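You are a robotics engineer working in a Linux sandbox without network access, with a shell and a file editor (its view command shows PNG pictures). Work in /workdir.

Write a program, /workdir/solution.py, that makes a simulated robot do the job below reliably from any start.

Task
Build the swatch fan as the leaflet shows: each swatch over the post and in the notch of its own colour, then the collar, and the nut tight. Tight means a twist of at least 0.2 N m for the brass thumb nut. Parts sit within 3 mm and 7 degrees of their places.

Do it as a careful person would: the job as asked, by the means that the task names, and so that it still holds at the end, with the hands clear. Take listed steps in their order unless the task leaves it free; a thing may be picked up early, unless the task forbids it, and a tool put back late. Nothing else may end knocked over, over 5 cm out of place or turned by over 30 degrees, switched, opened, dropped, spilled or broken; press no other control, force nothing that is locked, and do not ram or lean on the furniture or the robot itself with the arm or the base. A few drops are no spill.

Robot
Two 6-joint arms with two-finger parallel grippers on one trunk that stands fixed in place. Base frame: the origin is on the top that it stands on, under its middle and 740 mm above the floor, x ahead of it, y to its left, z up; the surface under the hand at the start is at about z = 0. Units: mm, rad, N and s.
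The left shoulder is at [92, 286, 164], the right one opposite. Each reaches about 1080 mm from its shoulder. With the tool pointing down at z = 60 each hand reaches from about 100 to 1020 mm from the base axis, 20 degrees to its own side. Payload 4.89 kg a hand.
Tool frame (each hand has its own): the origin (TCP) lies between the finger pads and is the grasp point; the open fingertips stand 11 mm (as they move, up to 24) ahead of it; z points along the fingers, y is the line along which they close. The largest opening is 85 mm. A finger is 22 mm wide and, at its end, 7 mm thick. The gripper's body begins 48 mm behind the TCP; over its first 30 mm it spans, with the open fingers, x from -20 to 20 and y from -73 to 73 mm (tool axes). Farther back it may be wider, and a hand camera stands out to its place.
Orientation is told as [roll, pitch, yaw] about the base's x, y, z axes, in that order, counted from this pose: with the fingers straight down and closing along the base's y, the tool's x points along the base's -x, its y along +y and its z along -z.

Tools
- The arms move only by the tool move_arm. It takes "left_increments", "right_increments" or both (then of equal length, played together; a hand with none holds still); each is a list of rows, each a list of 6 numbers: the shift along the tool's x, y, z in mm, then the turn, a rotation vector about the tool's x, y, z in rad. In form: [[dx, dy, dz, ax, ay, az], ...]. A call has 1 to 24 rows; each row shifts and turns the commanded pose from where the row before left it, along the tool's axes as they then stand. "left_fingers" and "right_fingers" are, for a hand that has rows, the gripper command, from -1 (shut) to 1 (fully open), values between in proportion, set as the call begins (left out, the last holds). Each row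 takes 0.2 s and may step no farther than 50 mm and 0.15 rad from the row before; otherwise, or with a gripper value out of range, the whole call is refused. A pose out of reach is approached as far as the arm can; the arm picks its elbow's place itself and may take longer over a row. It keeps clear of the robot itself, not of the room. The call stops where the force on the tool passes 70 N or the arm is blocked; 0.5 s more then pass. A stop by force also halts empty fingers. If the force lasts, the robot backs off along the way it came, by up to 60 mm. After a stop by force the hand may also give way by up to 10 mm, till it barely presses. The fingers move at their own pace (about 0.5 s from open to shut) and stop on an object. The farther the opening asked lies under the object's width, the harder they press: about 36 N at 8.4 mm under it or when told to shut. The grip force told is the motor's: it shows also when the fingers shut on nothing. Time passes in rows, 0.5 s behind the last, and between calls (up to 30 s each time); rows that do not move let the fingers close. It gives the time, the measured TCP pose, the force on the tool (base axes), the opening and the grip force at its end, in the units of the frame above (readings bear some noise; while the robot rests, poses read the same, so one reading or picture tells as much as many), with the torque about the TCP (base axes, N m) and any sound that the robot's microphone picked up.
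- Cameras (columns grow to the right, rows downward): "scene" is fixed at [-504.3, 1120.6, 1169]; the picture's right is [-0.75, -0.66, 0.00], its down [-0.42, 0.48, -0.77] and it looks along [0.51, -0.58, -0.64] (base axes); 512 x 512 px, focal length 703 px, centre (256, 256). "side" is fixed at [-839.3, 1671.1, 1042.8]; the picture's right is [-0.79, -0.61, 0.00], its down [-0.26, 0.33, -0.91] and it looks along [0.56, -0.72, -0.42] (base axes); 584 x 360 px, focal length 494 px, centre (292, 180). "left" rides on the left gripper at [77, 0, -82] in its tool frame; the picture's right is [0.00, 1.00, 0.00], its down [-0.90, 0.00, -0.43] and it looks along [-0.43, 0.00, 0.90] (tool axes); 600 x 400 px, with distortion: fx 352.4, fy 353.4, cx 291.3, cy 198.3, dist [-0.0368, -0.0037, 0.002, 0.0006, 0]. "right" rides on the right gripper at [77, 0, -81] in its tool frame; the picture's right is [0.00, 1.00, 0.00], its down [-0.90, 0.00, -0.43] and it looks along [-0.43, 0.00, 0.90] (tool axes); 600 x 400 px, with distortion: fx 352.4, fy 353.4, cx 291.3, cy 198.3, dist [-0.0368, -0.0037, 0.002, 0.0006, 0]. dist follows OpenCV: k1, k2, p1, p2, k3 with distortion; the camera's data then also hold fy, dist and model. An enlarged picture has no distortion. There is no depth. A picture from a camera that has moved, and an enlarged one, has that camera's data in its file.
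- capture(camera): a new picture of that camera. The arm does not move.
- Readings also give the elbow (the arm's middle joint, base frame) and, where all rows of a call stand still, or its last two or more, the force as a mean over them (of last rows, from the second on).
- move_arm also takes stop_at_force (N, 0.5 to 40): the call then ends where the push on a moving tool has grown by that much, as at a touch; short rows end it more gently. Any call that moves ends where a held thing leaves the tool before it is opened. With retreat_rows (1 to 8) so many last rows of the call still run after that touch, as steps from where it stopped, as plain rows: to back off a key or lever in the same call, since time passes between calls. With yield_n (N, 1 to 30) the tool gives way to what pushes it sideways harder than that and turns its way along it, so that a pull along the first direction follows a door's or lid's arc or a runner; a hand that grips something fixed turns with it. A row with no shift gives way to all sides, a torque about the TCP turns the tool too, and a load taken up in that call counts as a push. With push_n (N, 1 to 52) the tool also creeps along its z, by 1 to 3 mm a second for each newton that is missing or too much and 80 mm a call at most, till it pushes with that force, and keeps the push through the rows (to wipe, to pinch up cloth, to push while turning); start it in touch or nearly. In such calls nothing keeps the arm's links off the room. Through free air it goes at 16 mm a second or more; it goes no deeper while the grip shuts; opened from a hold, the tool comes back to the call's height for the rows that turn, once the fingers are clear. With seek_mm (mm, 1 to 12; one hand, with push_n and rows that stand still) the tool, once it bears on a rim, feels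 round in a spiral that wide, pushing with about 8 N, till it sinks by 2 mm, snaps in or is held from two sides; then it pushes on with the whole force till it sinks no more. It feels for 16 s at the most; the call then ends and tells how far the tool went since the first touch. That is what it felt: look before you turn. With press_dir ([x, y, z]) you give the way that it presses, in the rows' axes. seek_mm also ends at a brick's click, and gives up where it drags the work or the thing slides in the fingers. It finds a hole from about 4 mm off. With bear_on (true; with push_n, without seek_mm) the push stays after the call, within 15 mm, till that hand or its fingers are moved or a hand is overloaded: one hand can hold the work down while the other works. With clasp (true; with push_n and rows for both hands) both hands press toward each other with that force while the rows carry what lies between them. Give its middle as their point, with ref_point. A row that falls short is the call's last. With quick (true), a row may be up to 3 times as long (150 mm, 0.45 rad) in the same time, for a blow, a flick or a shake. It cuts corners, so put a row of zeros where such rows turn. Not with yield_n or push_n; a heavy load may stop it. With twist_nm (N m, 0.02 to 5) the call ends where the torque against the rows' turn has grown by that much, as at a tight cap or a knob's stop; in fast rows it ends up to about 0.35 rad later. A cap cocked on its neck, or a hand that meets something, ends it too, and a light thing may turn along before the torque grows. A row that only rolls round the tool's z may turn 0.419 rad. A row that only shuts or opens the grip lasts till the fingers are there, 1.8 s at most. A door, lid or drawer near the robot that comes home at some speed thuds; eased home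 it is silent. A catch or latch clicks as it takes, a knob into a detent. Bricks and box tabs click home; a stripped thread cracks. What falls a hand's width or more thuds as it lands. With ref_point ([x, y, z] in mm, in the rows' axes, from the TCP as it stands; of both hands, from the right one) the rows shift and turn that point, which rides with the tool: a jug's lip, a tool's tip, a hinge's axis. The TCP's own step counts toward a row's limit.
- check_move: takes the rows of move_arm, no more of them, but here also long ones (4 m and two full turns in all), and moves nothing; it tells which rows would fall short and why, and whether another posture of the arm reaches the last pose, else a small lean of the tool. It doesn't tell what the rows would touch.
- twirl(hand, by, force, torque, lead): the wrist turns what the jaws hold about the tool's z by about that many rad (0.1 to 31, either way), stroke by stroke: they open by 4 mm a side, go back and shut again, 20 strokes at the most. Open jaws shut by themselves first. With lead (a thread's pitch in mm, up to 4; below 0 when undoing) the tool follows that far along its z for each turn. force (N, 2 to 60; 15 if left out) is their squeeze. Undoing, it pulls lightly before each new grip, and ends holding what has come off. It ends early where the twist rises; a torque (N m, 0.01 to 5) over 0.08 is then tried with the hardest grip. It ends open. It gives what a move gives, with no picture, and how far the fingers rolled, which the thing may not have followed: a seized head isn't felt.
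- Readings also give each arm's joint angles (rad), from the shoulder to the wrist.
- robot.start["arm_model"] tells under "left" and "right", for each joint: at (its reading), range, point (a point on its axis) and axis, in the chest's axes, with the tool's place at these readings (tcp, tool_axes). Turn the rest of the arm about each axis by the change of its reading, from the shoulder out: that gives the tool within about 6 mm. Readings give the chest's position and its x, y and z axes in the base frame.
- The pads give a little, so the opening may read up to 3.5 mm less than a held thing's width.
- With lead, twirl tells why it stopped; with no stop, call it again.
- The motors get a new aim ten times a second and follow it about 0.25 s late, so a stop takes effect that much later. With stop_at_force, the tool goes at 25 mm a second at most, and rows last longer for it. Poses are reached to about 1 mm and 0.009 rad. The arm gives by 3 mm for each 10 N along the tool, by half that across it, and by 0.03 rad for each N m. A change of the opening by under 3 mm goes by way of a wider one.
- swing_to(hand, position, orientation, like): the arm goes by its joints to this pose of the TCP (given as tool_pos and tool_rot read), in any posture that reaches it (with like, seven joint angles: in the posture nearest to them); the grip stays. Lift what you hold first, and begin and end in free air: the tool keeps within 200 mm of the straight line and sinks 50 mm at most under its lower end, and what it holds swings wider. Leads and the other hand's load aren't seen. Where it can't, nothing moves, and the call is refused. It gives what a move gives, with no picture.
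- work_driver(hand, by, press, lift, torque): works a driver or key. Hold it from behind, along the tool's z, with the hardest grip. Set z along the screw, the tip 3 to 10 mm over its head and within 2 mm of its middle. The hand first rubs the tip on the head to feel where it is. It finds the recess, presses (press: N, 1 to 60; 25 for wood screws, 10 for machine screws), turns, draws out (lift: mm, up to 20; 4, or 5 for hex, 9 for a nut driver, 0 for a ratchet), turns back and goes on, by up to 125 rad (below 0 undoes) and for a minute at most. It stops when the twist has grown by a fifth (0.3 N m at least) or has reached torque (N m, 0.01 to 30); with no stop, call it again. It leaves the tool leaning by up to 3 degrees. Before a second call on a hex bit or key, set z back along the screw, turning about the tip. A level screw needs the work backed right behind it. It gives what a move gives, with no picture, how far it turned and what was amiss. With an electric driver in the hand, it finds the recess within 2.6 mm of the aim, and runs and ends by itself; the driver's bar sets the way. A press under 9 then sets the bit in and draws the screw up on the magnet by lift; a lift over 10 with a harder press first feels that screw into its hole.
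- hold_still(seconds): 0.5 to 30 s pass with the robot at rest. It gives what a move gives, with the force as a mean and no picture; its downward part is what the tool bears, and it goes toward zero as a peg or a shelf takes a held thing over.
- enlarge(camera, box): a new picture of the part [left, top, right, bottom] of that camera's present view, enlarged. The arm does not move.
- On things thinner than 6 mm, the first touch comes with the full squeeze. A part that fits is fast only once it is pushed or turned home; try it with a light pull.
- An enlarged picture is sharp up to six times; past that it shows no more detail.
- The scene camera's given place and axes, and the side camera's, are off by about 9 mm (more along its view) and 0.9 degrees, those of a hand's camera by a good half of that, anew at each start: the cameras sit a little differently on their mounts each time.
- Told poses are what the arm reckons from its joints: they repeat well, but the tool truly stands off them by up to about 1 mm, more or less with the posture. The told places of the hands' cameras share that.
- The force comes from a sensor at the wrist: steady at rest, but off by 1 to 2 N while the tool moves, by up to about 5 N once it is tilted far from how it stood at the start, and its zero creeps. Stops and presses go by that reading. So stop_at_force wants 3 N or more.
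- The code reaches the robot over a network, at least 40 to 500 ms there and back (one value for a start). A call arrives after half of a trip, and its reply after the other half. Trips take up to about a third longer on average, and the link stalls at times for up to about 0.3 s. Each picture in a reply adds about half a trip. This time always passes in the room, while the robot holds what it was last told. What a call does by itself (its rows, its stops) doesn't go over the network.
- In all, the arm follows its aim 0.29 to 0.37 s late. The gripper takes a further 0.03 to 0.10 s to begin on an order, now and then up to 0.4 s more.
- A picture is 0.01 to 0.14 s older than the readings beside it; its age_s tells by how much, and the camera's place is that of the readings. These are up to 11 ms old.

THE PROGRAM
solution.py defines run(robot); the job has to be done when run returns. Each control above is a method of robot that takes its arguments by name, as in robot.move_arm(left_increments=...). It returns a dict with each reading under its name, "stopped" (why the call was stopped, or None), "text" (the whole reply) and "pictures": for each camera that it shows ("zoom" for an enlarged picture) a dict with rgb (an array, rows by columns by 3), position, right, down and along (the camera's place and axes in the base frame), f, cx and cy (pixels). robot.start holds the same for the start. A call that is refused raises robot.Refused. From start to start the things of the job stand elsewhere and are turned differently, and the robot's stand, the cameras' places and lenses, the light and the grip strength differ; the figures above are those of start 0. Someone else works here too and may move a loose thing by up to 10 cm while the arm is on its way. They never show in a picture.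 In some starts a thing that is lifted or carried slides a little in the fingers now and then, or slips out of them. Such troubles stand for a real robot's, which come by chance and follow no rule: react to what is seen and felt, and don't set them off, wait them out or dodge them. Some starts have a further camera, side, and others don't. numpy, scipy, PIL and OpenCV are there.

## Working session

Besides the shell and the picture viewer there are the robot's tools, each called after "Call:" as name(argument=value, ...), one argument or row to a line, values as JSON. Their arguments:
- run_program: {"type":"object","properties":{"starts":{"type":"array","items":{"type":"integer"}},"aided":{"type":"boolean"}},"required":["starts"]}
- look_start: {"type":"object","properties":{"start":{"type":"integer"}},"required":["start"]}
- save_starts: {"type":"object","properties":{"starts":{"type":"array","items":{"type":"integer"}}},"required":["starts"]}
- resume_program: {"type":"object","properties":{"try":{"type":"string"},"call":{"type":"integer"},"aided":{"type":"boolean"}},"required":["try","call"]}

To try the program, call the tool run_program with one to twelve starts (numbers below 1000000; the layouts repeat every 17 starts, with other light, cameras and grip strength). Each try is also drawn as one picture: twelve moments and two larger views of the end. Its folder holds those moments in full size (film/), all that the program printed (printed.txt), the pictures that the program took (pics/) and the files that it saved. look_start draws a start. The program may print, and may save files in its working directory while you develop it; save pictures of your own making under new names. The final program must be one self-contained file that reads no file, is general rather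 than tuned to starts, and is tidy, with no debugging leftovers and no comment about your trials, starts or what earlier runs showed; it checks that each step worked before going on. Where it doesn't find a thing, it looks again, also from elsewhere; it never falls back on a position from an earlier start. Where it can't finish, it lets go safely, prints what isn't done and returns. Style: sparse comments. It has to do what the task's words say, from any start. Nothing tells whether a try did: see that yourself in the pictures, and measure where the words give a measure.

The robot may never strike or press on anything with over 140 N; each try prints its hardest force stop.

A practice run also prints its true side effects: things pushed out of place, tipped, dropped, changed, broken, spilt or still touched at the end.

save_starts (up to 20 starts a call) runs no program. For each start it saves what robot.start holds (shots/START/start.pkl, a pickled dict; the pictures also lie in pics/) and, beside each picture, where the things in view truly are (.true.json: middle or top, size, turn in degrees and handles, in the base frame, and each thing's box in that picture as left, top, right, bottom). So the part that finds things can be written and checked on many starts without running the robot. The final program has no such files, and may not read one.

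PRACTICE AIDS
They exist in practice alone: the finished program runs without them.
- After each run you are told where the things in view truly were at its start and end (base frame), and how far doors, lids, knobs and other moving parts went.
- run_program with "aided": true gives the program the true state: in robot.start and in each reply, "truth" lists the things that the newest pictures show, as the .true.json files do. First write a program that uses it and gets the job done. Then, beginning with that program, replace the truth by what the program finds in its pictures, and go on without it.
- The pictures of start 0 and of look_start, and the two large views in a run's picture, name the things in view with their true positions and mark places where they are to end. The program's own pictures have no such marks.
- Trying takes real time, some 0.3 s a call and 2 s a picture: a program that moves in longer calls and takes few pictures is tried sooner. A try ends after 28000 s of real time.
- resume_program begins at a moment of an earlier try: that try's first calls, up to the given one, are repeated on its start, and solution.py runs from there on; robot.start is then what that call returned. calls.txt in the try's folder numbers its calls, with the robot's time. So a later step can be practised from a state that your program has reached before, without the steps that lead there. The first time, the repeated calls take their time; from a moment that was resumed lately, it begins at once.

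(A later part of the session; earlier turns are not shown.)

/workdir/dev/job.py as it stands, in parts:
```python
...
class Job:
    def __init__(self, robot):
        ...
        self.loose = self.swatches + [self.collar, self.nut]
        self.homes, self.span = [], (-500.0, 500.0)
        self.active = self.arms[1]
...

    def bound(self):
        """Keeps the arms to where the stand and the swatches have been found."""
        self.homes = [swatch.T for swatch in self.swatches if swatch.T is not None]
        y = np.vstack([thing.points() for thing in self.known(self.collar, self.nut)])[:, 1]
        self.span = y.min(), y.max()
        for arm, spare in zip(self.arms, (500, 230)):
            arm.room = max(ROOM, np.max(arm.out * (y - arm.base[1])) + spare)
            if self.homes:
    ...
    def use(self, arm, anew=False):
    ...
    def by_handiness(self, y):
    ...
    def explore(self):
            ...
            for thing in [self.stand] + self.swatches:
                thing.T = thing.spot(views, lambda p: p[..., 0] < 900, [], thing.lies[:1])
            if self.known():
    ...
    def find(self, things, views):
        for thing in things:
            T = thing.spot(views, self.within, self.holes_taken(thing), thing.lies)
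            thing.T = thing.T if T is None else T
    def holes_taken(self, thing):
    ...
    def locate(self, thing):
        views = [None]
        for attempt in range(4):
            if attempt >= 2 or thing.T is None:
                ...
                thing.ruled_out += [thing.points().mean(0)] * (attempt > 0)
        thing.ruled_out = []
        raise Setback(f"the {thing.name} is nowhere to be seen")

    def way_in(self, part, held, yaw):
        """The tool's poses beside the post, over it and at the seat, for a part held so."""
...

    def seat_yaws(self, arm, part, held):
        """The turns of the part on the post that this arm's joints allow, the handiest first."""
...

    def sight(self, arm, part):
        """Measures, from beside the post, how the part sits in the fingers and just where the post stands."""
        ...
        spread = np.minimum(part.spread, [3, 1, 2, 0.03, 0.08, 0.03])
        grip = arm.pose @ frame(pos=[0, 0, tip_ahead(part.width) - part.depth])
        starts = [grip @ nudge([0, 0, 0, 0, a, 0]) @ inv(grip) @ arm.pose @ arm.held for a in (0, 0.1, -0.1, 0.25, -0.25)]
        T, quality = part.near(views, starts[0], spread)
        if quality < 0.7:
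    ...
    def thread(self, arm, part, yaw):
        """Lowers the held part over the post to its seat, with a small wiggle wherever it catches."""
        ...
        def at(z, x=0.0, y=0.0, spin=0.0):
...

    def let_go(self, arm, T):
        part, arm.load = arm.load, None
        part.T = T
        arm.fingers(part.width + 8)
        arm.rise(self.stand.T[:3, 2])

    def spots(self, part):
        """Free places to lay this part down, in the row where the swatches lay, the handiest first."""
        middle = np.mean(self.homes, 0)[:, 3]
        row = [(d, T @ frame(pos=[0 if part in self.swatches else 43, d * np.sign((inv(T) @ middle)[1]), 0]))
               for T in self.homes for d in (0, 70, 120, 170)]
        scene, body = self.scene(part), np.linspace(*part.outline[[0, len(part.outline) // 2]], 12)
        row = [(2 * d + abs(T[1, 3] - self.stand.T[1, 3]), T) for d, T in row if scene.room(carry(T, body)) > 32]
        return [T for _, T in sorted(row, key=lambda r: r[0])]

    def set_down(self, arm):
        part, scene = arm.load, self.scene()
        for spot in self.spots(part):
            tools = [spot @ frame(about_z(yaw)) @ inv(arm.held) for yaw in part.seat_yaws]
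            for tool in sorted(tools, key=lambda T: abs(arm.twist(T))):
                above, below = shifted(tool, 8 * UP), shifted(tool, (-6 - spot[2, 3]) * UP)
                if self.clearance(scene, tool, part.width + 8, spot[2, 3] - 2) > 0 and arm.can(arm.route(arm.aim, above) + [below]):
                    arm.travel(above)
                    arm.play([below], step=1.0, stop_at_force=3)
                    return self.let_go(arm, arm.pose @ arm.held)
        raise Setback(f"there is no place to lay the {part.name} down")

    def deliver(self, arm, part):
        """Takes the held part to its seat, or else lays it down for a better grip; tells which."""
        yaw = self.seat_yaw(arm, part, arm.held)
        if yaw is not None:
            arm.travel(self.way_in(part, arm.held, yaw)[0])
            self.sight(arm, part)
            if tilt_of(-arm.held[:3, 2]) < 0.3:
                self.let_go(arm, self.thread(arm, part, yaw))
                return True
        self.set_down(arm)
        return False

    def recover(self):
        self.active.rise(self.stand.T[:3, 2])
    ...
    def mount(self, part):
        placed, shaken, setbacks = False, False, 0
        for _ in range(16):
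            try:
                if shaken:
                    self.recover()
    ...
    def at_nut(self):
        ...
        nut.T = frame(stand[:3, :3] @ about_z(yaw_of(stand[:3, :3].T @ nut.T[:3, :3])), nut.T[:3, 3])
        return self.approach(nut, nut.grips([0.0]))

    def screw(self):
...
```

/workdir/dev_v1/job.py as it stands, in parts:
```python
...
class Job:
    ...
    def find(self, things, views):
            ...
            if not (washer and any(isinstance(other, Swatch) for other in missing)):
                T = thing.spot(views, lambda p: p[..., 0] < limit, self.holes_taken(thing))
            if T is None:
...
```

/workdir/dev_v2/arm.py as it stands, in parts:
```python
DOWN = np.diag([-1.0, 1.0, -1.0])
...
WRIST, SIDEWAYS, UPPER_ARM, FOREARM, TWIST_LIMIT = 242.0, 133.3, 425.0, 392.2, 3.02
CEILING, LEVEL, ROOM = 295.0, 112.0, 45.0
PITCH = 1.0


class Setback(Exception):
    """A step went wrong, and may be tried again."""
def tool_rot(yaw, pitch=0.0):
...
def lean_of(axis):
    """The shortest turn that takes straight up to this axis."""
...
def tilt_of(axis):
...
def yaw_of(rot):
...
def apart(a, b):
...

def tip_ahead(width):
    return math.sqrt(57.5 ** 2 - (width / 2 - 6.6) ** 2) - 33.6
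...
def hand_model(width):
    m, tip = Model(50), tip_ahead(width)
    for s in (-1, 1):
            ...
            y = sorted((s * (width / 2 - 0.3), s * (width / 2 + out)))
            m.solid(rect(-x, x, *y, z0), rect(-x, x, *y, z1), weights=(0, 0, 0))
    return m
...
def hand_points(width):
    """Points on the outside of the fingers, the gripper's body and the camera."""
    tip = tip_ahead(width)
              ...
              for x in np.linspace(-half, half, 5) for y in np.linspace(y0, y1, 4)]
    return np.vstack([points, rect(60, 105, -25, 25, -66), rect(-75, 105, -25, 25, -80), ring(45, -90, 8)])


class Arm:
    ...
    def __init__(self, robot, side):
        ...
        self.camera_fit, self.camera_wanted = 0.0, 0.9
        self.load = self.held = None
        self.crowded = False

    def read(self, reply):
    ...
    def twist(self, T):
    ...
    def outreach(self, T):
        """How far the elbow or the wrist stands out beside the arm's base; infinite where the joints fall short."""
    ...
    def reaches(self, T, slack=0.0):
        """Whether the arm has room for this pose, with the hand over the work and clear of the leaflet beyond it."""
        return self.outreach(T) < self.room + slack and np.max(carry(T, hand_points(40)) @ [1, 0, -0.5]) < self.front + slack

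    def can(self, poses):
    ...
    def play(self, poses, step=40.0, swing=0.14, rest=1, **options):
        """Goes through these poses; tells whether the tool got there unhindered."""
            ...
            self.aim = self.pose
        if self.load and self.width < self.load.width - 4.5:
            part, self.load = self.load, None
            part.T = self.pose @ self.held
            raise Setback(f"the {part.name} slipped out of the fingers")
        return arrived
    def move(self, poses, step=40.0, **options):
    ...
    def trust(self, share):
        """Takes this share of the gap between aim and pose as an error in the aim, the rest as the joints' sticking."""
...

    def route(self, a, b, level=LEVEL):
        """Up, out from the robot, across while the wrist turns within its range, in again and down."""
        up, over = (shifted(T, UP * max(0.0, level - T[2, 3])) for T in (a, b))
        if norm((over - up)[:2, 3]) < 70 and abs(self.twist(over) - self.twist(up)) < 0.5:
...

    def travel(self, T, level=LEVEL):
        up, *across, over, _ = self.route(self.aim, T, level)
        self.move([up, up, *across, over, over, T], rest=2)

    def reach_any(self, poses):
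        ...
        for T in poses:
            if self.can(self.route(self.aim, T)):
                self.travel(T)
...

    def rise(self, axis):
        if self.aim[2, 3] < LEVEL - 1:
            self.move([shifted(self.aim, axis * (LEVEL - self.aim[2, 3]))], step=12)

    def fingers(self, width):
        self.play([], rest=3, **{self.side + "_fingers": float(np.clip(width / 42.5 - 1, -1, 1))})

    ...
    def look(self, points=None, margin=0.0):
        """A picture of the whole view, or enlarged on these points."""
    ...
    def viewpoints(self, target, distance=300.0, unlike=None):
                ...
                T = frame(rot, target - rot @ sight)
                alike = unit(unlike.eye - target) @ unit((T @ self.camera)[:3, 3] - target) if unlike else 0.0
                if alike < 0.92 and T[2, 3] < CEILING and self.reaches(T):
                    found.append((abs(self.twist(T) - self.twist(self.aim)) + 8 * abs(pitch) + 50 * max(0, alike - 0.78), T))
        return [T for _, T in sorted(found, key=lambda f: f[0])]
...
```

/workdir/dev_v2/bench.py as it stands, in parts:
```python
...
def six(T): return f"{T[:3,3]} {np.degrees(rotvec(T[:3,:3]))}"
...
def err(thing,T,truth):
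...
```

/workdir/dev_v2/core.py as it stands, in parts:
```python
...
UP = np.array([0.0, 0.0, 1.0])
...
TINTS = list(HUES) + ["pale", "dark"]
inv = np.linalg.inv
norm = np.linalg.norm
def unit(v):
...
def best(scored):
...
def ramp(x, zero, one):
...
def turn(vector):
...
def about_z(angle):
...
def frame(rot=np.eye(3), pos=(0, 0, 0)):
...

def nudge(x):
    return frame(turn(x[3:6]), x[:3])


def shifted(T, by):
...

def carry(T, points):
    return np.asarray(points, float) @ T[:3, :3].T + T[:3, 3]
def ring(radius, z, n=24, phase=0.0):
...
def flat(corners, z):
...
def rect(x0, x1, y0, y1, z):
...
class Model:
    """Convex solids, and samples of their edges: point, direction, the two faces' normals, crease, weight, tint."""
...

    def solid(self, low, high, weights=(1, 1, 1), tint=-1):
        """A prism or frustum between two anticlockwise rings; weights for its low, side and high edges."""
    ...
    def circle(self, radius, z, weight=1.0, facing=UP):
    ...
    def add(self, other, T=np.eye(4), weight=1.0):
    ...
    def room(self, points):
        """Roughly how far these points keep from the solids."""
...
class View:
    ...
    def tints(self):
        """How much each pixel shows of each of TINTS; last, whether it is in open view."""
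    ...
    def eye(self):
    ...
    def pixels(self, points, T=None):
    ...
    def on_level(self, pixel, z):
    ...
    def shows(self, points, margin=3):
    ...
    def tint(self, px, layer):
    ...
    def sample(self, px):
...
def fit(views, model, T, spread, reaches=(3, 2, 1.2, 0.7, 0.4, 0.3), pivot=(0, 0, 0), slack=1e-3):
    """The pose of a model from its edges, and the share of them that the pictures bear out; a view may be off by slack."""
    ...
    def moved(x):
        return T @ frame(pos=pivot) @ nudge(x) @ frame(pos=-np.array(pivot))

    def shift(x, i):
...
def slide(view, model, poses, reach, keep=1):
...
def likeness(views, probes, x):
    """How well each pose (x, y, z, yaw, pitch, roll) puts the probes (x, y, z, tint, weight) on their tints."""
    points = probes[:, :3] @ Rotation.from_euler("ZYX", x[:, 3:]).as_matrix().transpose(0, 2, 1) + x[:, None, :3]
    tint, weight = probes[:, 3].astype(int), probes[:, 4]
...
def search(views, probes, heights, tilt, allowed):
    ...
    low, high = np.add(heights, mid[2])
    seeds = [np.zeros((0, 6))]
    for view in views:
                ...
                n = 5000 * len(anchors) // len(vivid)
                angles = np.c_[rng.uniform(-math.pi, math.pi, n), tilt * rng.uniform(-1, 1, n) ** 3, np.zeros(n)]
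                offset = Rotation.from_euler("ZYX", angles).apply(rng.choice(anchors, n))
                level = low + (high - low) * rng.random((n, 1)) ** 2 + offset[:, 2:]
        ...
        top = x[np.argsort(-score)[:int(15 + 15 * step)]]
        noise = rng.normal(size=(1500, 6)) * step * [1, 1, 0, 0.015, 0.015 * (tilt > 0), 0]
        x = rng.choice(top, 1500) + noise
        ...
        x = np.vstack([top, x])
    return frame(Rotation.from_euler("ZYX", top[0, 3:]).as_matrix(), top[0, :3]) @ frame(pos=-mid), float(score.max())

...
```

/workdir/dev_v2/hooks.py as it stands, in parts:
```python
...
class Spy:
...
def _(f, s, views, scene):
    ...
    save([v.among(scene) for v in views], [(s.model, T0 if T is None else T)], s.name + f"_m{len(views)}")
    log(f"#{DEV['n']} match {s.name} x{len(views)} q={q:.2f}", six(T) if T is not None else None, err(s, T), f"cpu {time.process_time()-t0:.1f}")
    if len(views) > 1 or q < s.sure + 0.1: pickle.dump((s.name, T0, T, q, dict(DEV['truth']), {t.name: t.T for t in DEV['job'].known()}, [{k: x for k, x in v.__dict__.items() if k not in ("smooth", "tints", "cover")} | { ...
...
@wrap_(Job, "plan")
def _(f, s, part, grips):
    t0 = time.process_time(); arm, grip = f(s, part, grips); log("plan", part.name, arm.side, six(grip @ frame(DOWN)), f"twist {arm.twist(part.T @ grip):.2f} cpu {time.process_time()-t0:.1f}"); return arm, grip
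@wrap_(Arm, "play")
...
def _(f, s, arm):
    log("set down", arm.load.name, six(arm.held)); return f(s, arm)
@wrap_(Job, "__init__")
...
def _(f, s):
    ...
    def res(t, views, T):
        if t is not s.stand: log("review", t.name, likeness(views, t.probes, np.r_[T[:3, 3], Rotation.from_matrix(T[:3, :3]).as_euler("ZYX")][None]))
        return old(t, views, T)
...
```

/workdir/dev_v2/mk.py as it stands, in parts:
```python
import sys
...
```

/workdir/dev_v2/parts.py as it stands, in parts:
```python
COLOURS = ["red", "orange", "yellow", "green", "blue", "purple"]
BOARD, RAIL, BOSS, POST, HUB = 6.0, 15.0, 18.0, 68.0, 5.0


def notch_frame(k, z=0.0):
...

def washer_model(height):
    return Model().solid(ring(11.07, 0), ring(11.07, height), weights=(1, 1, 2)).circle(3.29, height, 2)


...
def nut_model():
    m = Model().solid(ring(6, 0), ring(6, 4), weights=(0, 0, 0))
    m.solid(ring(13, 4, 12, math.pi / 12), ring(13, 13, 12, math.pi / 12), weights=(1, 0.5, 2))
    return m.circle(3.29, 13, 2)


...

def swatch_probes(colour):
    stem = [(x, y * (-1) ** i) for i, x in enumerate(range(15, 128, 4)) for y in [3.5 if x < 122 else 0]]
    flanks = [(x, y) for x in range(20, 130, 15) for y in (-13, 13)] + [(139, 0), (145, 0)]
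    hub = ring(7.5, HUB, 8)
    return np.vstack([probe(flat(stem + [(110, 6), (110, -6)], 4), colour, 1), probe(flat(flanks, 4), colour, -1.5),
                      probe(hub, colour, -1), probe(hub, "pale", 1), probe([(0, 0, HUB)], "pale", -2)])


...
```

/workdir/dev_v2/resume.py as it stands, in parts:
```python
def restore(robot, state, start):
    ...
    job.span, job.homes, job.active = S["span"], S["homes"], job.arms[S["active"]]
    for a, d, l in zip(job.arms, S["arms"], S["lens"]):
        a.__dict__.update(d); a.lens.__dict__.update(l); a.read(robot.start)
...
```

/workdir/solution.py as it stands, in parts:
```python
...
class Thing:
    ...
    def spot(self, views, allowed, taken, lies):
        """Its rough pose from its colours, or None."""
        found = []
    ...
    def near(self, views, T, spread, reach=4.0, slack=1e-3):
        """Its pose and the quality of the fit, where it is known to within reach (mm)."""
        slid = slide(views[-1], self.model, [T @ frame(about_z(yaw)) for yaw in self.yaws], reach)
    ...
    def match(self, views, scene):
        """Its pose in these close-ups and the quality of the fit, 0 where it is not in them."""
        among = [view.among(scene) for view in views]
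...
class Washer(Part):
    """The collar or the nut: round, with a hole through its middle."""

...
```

```bash
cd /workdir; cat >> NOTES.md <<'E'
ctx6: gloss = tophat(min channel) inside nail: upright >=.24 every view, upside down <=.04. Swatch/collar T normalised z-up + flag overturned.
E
cat > /tmp/ed1.py <<'E'
import re
def sub(path, old, new, n=1):
    s=open(path).read()
    assert s.count(old)>=1, (path, old)
    assert n==0 or s.count(old)==n, (path, old, s.count(old))
    open(path,'w').write(s.replace(old,new))
c='/workdir/dev/core.py'; a='/workdir/dev/arm.py'; p='/workdir/dev/parts.py'
sub(c,'''def nudge(x):
    return frame(turn(x[3:6]), x[:3])
''','''def nudged(T, pivot, shift=(0, 0, 0), spin=(0, 0, 0)):
    return T @ frame(turn(spin), np.add(pivot, shift)) @ frame(pos=np.negative(pivot))
''')
sub(c,'''        return T @ frame(pos=pivot) @ nudge(x) @ frame(pos=-np.array(pivot))
''','''        return nudged(T, pivot, x[:3], x[3:6])
''')
sub(c,'''    """How well each pose (x, y, z, yaw, pitch, roll) puts the probes (x, y, z, tint, weight) on their tints."""
    points = probes[:, :3] @ Rotation.from_euler("ZYX", x[:, 3:]).as_matrix().transpose(0, 2, 1) + x[:, None, :3]''',
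'''    """How well each pose (x, y, z, yaw, pitch) puts the probes (x, y, z, tint, weight) on their tints."""
    points = probes[:, :3] @ attitude(x[:, 3:]).as_matrix().transpose(0, 2, 1) + x[:, None, :3]''')
sub(c,'''def carry(T, points):''','''def attitude(yaw_pitch):
    return Rotation.from_euler("ZY", yaw_pitch)


def carry(T, points):''')
sub(c,"tilt * rng.uniform(-1, 1, n) ** 3, np.zeros(n)]","tilt * rng.uniform(-1, 1, n) ** 3]")
sub(c,'Rotation.from_euler("ZYX", angles).apply','attitude(angles).apply')
sub(c,'seeds = [np.zeros((0, 6))]','seeds = [np.zeros((0, 5))]')
sub(c,'rng.normal(size=(1500, 6)) * step * [1, 1, 0, 0.015, 0.015 * (tilt > 0), 0]','rng.normal(size=(1500, 5)) * step * [1, 1, 0, 0.015, 0.015 * (tilt > 0)]')
sub(c,'frame(Rotation.from_euler("ZYX", top[0, 3:]).as_matrix(), top[0, :3])','frame(attitude(top[0, 3:]).as_matrix(), top[0, :3])')
sub(c,'''    def solid(self, low, high, weights=(1, 1, 1), tint=-1):''','''    def block(self, low, high):
        """A solid that is only in the way."""
        return self.solid(low, high, (0, 0, 0))

    def solid(self, low, high, weights=(1, 1, 1), tint=-1):''')

sub(a,'''PITCH = 1.0
''','''PITCH = 1.0
MAST = Model().block(ring(60, 0, 12), ring(60, 55, 12)).block(rect(-135, 76, -36, 36, 0), rect(-135, 76, -36, 36, 126))
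''')
sub(a,'''    m, tip = Model(50), tip_ahead(width)''','''    m, tip = Model(), tip_ahead(width)''')
sub(a,"m.solid(rect(-x, x, *y, z0), rect(-x, x, *y, z1), weights=(0, 0, 0))","m.block(rect(-x, x, *y, z0), rect(-x, x, *y, z1))")
sub(a,'''    """Points on the outside of the fingers, the gripper's body and the camera."""''','''    """Points on the outside of the fingers, the gripper's body, the camera and the wrist."""''')
sub(a,'''    return np.vstack([points, rect(60, 105, -25, 25, -66), rect(-75, 105, -25, 25, -80), ring(45, -90, 8)])
''','''    points += [(x, y, z) for z, x0 in ((-66, 60), (-80, -75), (-115, -75)) for x in np.linspace(x0, 105, 7) for y in (-25, 0, 25)]
    return np.vstack([points, ring(45, -90, 12), ring(45, -150, 12), ring(60, -WRIST, 12)])


def pinched(rot, point, width, depth):
    """The pose of a tool turned by rot whose pads close on this point and reach below it by depth."""
    down = -rot[2]
    edge = max(5.6 * abs(down[0]) + 11 * down[2], 11 * abs(down[0]) + 9.5 * down[2])
    return frame(rot, point) @ frame(pos=(11 - tip_ahead(width)) * UP - (edge - depth) * down)
''')
sub(a,'''def tip_ahead(width):''','''def alike(a, b):
    gap, angle = apart(a, b)
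    return gap < 20 and angle < 0.2


def tip_ahead(width):''')
sub(a,'''        self.load = self.held = None
        self.crowded = False
''','''        self.load = self.held = self.grasp = None
        self.crowded, self.blocked = False, []
''')
sub(a,'''        """Whether the arm has room for this pose, with the hand over the work and clear of the leaflet beyond it."""
        return self.outreach(T) < self.room + slack and np.max(carry(T, hand_points(40)) @ [1, 0, -0.5]) < self.front + slack
''','''        """Whether the arm has room for this pose, with the hand clear of the mast and of the leaflet beyond the work."""
        if self.outreach(T) > self.room + slack or sum(alike(T, goal) for goal in self.blocked) > 1:
            return False
        points = carry(T, hand_points(40))
        return np.max(points @ [1, 0, -0.5]) < self.front + slack and MAST.room(points) > 0
''')
sub(a,'''        if self.load and self.width < self.load.width - 4.5:
            part, self.load = self.load, None
            part.T = self.pose @ self.held
''','''        if self.load and self.width < max(self.grasp - 4.5, 0.4 * self.grasp):
            part, self.load = self.load, None
            part.T = self.pose @ self.held
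            part.T[2, 3] = 20
''')
sub(a,'''    def route(self, a, b, level=LEVEL):
        """Up, out from the robot, across while the wrist turns within its range, in again and down."""
        up, over =''','''    def route(self, b):
        """Up, out from the robot, across while the wrist turns within its range, in again and down."""
        a, points = self.aim, np.vstack([hand_points(40)] + ([carry(self.held, self.load.outline)] if self.load else []))
        level = max(LEVEL, *(88 - np.min(points @ T[2, :3]) for T in (a, b)))
        up, over =''')
sub(a,'''    def travel(self, T, level=LEVEL):
        up, *across, over, _ = self.route(self.aim, T, level)
        self.move([up, up, *across, over, over, T], rest=2)
''','''    def travel(self, T):
        up, *across, over, _ = self.route(T)
        if not self.play([up, up, *across, over, over, T], rest=2):
            self.blocked.append(T)
            raise Setback(f"the {self.side} arm was held up on its way")
''')
sub(a,"self.route(self.aim, T)","self.route(T)")
sub(a,'''    def rise(self, axis):
        if self.aim[2, 3] < LEVEL - 1:
            self.move([shifted(self.aim, axis * (LEVEL - self.aim[2, 3]))], step=12)
''','''    def rise(self, axis):
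        """Up along this axis; an empty hand first backs off along its fingers."""
        if self.aim[2, 3] < LEVEL - 1:
            clear = self.aim @ frame(pos=[0, 0, 0 if self.load else -12])
            self.move([clear, shifted(clear, axis * max(0, LEVEL - clear[2, 3]))], step=12)
''')
sub(a,'''                alike = unit(unlike.eye - target) @ unit((T @ self.camera)[:3, 3] - target) if unlike else 0.0
                if alike < 0.92 and T[2, 3] < CEILING and self.reaches(T):
                    found.append((abs(self.twist(T) - self.twist(self.aim)) + 8 * abs(pitch) + 50 * max(0, alike - 0.78), T))''',
'''                same = unit(unlike.eye - target) @ unit((T @ self.camera)[:3, 3] - target) if unlike else 0.0
                if same < 0.92 and T[2, 3] < CEILING and self.reaches(T):
                    found.append((abs(self.twist(T) - self.twist(self.aim)) + 8 * abs(pitch) + 50 * max(0, same - 0.78), T))''')

sub(p,'''BOARD, RAIL, BOSS, POST, HUB = 6.0, 15.0, 18.0, 68.0, 5.0
''','''BOARD, RAIL, BOSS, POST, HUB = 6.0, 15.0, 18.0, 68.0, 5.0
NAIL, NAIL_WIDTH = np.array([109.0, 0.0, 3.0]), 17.0
''')
sub(p,'''def washer_model(height):
    return Model().solid(ring(11.07, 0), ring(11.07, height), weights=(1, 1, 2)).circle(3.29, height, 2)
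''','''def rails_model():
    m = Model()
    for x in (5, 80):
        m.block(rect(x - 7, x + 7, -44, 44, BOARD - RAIL), rect(x - 7, x + 7, -44, 44, 0))
    return m


def washer_model(height):
    m = Model().solid(ring(11.07, 0), ring(11.07, height), weights=(1, 1, 2))
    return m.circle(3.29, height, 2).circle(3.29, 0, 2, -UP)
''')
sub(p,'''    m = Model().solid(ring(6, 0), ring(6, 4), weights=(0, 0, 0))
''','''    m = Model().solid(ring(6, 0), ring(6, 4), weights=(1, 1, 0))
''')
sub(p,'''    return m.circle(3.29, 13, 2)
''','''    return m.circle(3.29, 13, 2).circle(3.29, 0, 2, -UP)
''')
sub(p,'''def swatch_probes(colour):
    stem = [(x, y * (-1) ** i) for i, x in enumerate(range(15, 128, 4)) for y in [3.5 if x < 122 else 0]]
    flanks = [(x, y) for x in range(20, 130, 15) for y in (-13, 13)] + [(139, 0), (145, 0)]
    hub = ring(7.5, HUB, 8)
    return np.vstack([probe(flat(stem + [(110, 6), (110, -6)], 4), colour, 1), probe(flat(flanks, 4), colour, -1.5),
                      probe(hub, colour, -1), probe(hub, "pale", 1), probe([(0, 0, HUB)], "pale", -2)])
''','''def swatch_probes(colour, breadth):
    """Where a swatch shows its colour and where not; on its edge it shows only a part of its breadth."""
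    stem = [(x, 3.5 * (-1) ** i * (x < 122)) for i, x in enumerate(range(15, 128, 4))] + [(110, 6), (110, -6)]
    flanks = [(x, y) for x in range(20, 130, 15) for y in (-13, 13)] + [(139, 0), (145, 0)]
    stem, hub = (points * [1, breadth, 0] + [0, 0, 2.5 + 1.5 * breadth] for points in (flat(stem, 0), ring(7.5, 0, 8)))
    return np.vstack([probe(stem, colour, 1), probe(flat(flanks, 3), colour, -1.5),
                      probe(hub, colour, -1), probe(hub, "pale", 1), probe([(0, 0, HUB)], "pale", -2 * breadth)])
''')
E
python3 /tmp/ed1.py
cat > dev/things.py <<'E'


class Thing:
    """T is where it was last seen; outline is what a close-up of it has to show; lies are the ways it may lie."""

    spread = np.array([4, 4, 4, 0.05, 0.05, 0.05])
    pivot = (0, 0, 0)
    yaws = rolls = [0.0]
    sure, plain = 0.45, 0.75

    def __init__(self, name, model, outline):
        self.name, self.model, self.outline = name, model, np.array(outline, float)
        self.T = None
        self.lies, self.ruled_out = [], []

    def points(self):
        return carry(self.T, self.outline)

    def spot(self, views, allowed, taken, anyhow=True):
        """Its rough pose from its colours, or None."""
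        found = []
        for lie in self.lies if anyhow else self.lies[:1]:
            found.append(search(views, *lie, allowed))
            if found[-1][1] > 0.72:
                break
        T, score = best(found)
        return T if score > 0.5 else None

    def guesses(self, views):
        middle = self.points().mean(0)
        found = [search(views, *lie, lambda p: norm(p - middle, axis=-1) < 90) for lie in self.lies]
        found = [T for T, score in found if score > 0.35]
        near = [[nudged(P, self.pivot, spin=(roll, 0, 0)) for P in depths(views[-1], T, 12) for roll in self.rolls] for T in found]
        return found + [P for poses in near for P, _ in slide(views[-1], self.model, poses, 6, keep=3)]

    def resembles(self, views, T):
        yaw_pitch = math.atan2(T[1, 0], T[0, 0]), -math.asin(T[2, 0])
        origin = carry(T, self.pivot) - attitude(yaw_pitch).apply(self.pivot)
        return likeness(views, self.lies[-1][0], np.r_[origin, yaw_pitch][None])[0] > 0.25

    def near(self, views, T, spread, reach=4.0, slack=1e-3):
        """Its pose and the quality of the fit, where it is known to within reach (mm)."""
        slid = slide(views[-1], self.model, [T @ frame(about_z(yaw)) for yaw in self.yaws], reach)
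        return best(fit(views, self.model, P, spread, (2, 1.2, 0.7, 0.4, 0.3), self.pivot, slack) for P in [T] + [P for P, _ in slid])

    def match(self, views, scene):
        """Its pose in these close-ups and the quality of the fit, 0 where it is not in them."""
        among = [view.among(scene) for view in views]
        spread = self.spread * ([1, 1, 1, 0.1, 0.1, 1] if len(views) == 1 else 1)

        def refine(P):
            return fit(among, self.model, P, spread, pivot=self.pivot, slack=0.3)

        T, quality = self.near(among, self.T, spread, slack=0.3)
        if quality < self.plain or not self.resembles(views, T):
            T, quality = best(f for f in [*map(refine, self.guesses(views)), (T, quality)] if self.resembles(views, f[0]))
        for x in np.random.default_rng(0).normal(size=(8, 6)) * spread * 0.4:
            if 0 < quality < self.plain:
                T, quality = best([(T, quality), refine(nudged(T, self.pivot, x[:3], x[3:]))])
        return self.which_way_up(among, T, quality, refine) if quality else (T, quality)

    def which_way_up(self, views, T, quality, refine):
        return (nudged(T, self.pivot, spin=(math.pi, 0, 0)) if T[2, 2] < 0 else T), quality


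def depths(view, T, span):
    return [shifted(T, d * unit(T[:3, 3] - view.eye)) for d in np.arange(-span, span + 1, 6)]


class Stand(Thing):
    spread = np.array([4, 4, 4, 0.03, 0.03, 0.04])
    pivot = (35, 0, 20)
    sure, plain = 0.35, 0.55

    def __init__(self):
        super().__init__("stand", stand_model(), [(-30, 0, 0), (43, 95, 0), (43, -95, 0), (105, 0, 0), (0, 0, POST)])
        self.lies = [(stand_probes(), (-1, 8), 0)]
        self.top = post_model().solid(ring(12, 10), ring(12, BOSS))

    def take(self, part):
        edges = self.model.edges
        edges[(norm(edges[:, :2], axis=1) < 11.5) & (edges[:, 2] < part.seat[2, 3] + 0.1), 13] *= 0.05
        self.model.add(part.model, part.seat, 0.5)
        self.top = post_model().add(part.model, part.seat)


class Part(Thing):
    """A grip pinches it at one of pinches, with the fingertips depth below; seat is its place on the stand."""

    overturned = False

    def __init__(self, *arguments):
        super().__init__(*arguments)
        self.bad_grips, self.bad_spots = [], []

    def grips(self, T, leans=(0.0, 0.25, -0.25, 0.5, -0.5, 0.8, -0.8)):
        """For it lying at T: tool poses in its own frame, each with how awkward it is."""
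        side, yaws, width, depth = self.hold(T)
        for i, pinch in enumerate(self.pinches):
            for yaw in yaws:
                for lean in leans:
                    grip = frame(side, pinch) @ pinched(tool_rot(yaw, lean), (0, 0, 0), width, depth)
                    tool, askew = (T @ grip)[:3, :3], tilt_of(-grip[:3, 2])
                    cost = 6 * askew + 10 * max(0, askew - 0.6) + 8 * max(0, tilt_of(-tool[:, 2]) - 0.3)
                    yield grip, cost + 2 * i + 10 * abs(tool[2, 1])


class Swatch(Part):
    """T takes the side that lies up for its top; overturned tells whether that is truly its back."""

    pinches = [(r, 0, 2.3) for r in (30, 42, 54, 20)]
    seat_yaws, rolls = [0.0], list(np.arange(-3, 5) * math.pi / 8)
    pivot = (30, 0, 2.5)
    spread = np.array([4, 4, 4, 0.1, 0.05, 0.05])

    def __init__(self, k):
        super().__init__(COLOURS[k] + " swatch", swatch_model(COLOURS[k]), [(-11, 0, 0), (133, 0, 0)])
        self.colour, self.seat = COLOURS[k], notch_frame(k, BOSS + HUB * k)
        broad, narrow = swatch_probes(self.colour, 1), swatch_probes(self.colour, 0.25)
        self.lies = [(broad, (12, 17), 0), (broad, (0, 75), 0.7), (narrow, (0, 75), 0.7)]

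    def which_way_up(self, views, T, quality, refine):
        """The nail's domed face shows highlights from every side, its flat back none."""
        T, quality = super().which_way_up(views, T, quality, refine)
        x, y = np.meshgrid(np.arange(88, 140, 0.5), np.arange(-14, 14, 0.5))
        points, nail = carry(T, np.dstack([x, y, np.full(x.shape, 3.0)])), (abs(y) < 6) & (x > 99) & (x + 1.5 * abs(y) < 130)
        gloss = []
        for view in views:
            px = view.pixels(points)
            whole = view.shows(points[nail]).all() and view.tint(px[nail], TINTS.index(self.colour)).mean() > 0.6
            if whole and unit(view.eye - T[:3, 3]) @ T[:3, 2] > 0.4:
                gloss.append(np.sort(cv2.morphologyEx(view.sample(px).min(2), cv2.MORPH_TOPHAT, np.ones((11, 11)))[nail])[-6])
        self.overturned = min(gloss, default=1) < 0.12
        return T, quality

    def width(self, grip):
        return 4.0 if abs(grip[2, 1]) > 0.7 else NAIL_WIDTH if grip[0, 3] > 90 else 12.0

    def hold(self, T):
        if abs(T[2, 1]) > T[2, 2]:
            return turn([-math.copysign(math.pi / 2, T[2, 1]), 0, 0]), (0.0, math.pi), 4.0, 4.0
        return np.eye(3), (0.0, math.pi), 12.0, 3.3

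    def grips(self, T, *leans):
        if self.overturned:
            for lean in (0.9, 0.7, 0.5):
                for rot in (tool_rot(0, lean), tool_rot(math.pi, -lean)):
                    yield pinched(rot, NAIL, NAIL_WIDTH, 11.0), 1 - lean + 10 * abs(T[2, 1])
        for grip, cost in super().grips(T, *leans):
            yield grip, cost + 0.9 * (grip[0, 0] > 0)

    def sits(self, off):
        hub, stem = carry(off, [(0, 0, 0), (77, 0, 0)])
        return not self.overturned and norm(hub[:2]) < 2 and abs(hub[2]) < 2.5 and abs(stem[1]) < 2 and abs(stem[2]) < 2.5


class Washer(Part):
    """The collar or the nut: round, with a hole through its middle."""

    seat_yaws = list(np.arange(12) * math.pi / 6)

    def __init__(self, name, model, height):
        super().__init__(name, model, ring(13, height / 2, 4))
        self.height, self.pivot = height, self.pinches[0]

    def resembles(self, views, T):
        return True

    def width(self, grip):
        return self.diameter

    def hold(self, T):
        quarters = round(tilt_of(T[:3, 2]) / (math.pi / 2) - 0.1)
        side = about_z(math.atan2(T[2, 1], T[2, 0]) * (quarters == 1)) @ turn([0, quarters * math.pi / 2, 0])
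        return side, (0.0, math.pi) if quarters == 1 else self.seat_yaws, self.diameter, self.depths[quarters]

    def stances(self, top):
        leans = [np.zeros(3)] + list(ring(0.65, 0, 8))
        return [frame(turn(lean), top) @ frame(pos=[0, 0, -self.height]) for lean in leans]

    def brass(self, view, T):
        return view.tint(view.pixels(carry(T, ring(8, self.height))), TINTS.index("brass")).mean()

    def spot(self, views, allowed, taken, anyhow=True):
        found = []
        for view in views:
            for place in holes(view, BOARD + self.height):
                known = [view.on_level(view.pixels(p), place[2]) for p in taken + self.ruled_out]
                if allowed(place) and all(norm(p - place) > 16 for p in known):
                    for T, score in slide(view, self.model, self.stances(place), 2):
                        found.append((T, score + self.shine * self.brass(view, T)))
        T, score = best(found)
        return T if score > 0.28 else None

    def guesses(self, views):
        top = frame(pos=carry(self.T, (0, 0, self.height)))
        return [P for view in views
                for P, _ in slide(view, self.model, [T for at in depths(view, top, 48) for T in self.stances(at[:3, 3])], 14, 5)]

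    def sits(self, off):
        return norm(off[:2, 3]) < 2 and self.sunk < off[2, 3] < 2.2 and tilt_of(off[:3, 2]) < 0.14


class Collar(Washer):
    diameter, depths, pinches = 22.0, (2.5, 8.0), [(0, 0, 4)]
    spread = np.array([4, 4, 4, 0.08, 0.08, 1e-4])
    seat, sunk, shine = frame(pos=[0, 0, BOSS + 6 * HUB]), -2.5, -0.3

    def __init__(self):
        super().__init__("collar", washer_model(8), 8.0)


class Nut(Washer):
    diameter, depths, pinches = 25.0, (5.5, 8.0, 3.0), [(0, 0, 8.5)]
    spread = np.array([4, 4, 4, 0.08, 0.08, 0.3])
    yaws = list(np.radians([0, 5, 10, 15, -10, -5]))
    seat, sunk, shine = frame(pos=[0, 0, 62]), -8.5, 0.3

    def __init__(self):
        super().__init__("nut", nut_model(), 13.0)

    def which_way_up(self, views, T, quality, refine):
        return best([(T, quality), refine(nudged(T, self.pivot, spin=(math.pi, 0, 0)))])
E
cat > /tmp/ed2.py <<'E'
exec(open('/tmp/ed1.py').read().split("c='/workdir")[0])
j='/workdir/dev/job.py'
sub(j,'''    def bound(self):
        """Keeps the arms to where the stand and the swatches have been found."""
        self.homes = [swatch.T for swatch in self.swatches if swatch.T is not None]
''','''    def bound(self):
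        """Keeps the arms to where the stand and the swatches have been found."""
        self.homes = [shifted(s.T, (RAIL - s.T[2, 3]) * UP) for s in self.swatches if s.T is not None]
        self.rails = Model()
        for home in self.homes:
            self.rails.add(rails_model(), home)
''')
sub(j,"self.homes, self.span = [], (-500.0, 500.0)","self.homes, self.rails, self.span = [], Model(), (-500.0, 500.0)")
sub(j,"[], thing.lies[:1])","[], anyhow=False)")
sub(j,"self.holes_taken(thing), thing.lies)","self.holes_taken(thing))",2)
sub(j,'''        views = [None]
        for attempt in range(4):''','''        views, thing.ruled_out = [None], []
        for attempt in range(4):''')
sub(j,'''        thing.ruled_out = []
        raise Setback(f"the {thing.name} is nowhere''','''        raise Setback(f"the {thing.name} is nowhere''')
s=open(j).read()
i,k=s.index("    def seat_yaws("),s.index("    def sight(")
s=s[:i]+'''    def way_over(self, held, spot):
        """The tool's poses that hang a swatch from its nail, stand it on its hub and draw it down the other way up."""
        angles, length = np.linspace(0.33, 1.37, 9), NAIL[0] + 11
        hung = frame(turn([0, angles[0] - math.pi / 2, 0]) @ turn([math.pi, 0, 0])) @ frame(pos=-NAIL) @ inv(held)
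        lean = tilt_of(-hung[:3, 2]) - 0.3
        path = [frame(turn([0, -lean * ramp(a, 0.6, angles[-1]), 0]),
                      [NAIL[0] - 1.5 * length * (0.98 - math.sin(a)), 0, BOARD - spot[2, 3] + length * math.cos(a)]) for a in angles]
        return [spot @ T @ hung for T in [shifted(path[0], 8 * UP)] + path]

    def ways(self, arm, part, held):
        """The ways on for a part held so, to the post or over onto its back, that this arm's joints allow."""
        if part.overturned and part.width(inv(held)) == NAIL_WIDTH:
            scene = self.scene(part)
            for spot in self.spots(part, behind=45):
                way = self.way_over(held, spot)
                if all(map(arm.reaches, way)) and all(self.clearance(scene, T, NAIL_WIDTH + 8, 0) > 0 for T in way):
                    yield way
        elif not part.overturned and tilt_of(-held[:3, 2]) < 0.3:
            ways = [self.way_in(part, held, yaw) for yaw in part.seat_yaws]
            yield from (way for way in sorted(ways, key=lambda way: abs(arm.twist(way[0]))) if all(map(arm.reaches, way)))

    def way(self, arm, part, held):
        return next((way for way in self.ways(arm, part, held) if arm.can(arm.route(way[0]) + way[1:])), None)

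    def clearance(self, scene, tool, width, floor):
        points = carry(tool, hand_points(width) - [0, 0, 2])
        return min(scene.room(points), self.rails.room(points), points[:, 2].min() - floor)

    def choices(self, part, T, *leans):
        """The grips on a part that lies at T, each with how awkward, how cramped and how ill-tried it is."""
        scene, floor = self.scene(part), min(BOARD, carry(T, part.model.edges[:, :3])[:, 2].min())
        return [(grip, cost + 5 * max(0, -self.clearance(scene, T @ grip, part.width(grip) + 12, floor))
                 + 3 * sum(alike(T @ grip, bad) for bad in part.bad_grips)) for grip, cost in part.grips(T, *leans)]

    def leads_on(self, arm, part, T, grip):
        return arm.reaches(T @ grip) and any(self.ways(arm, part, inv(grip)))

    def plan(self, part, *leans):
        """An arm and a grip for this part: one that leads on if there is any, else one to lay it down elsewhere."""
        choices = self.choices(part, part.T, *leans)
        least = min(cost for _, cost in choices)
        for direct, worst in ((True, 1.4), (True, 8), (False, least + 3), (False, least + 30)):
            for arm in self.by_handiness((part.T[1, 3] + self.stand.T[1, 3]) / 2):
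                usable = [(cost + 0.3 * abs(arm.twist(part.T @ grip)) + 2 * (grip[0, 0] > 0 and part in self.swatches), grip)
                          for grip, cost in choices if cost < worst and arm.reaches(part.T @ grip)
                          and (self.leads_on(arm, part, part.T, grip) if direct else part.width(grip) != NAIL_WIDTH)]
                usable = [grip for _, grip in sorted(usable, key=lambda u: u[0])[:14]]
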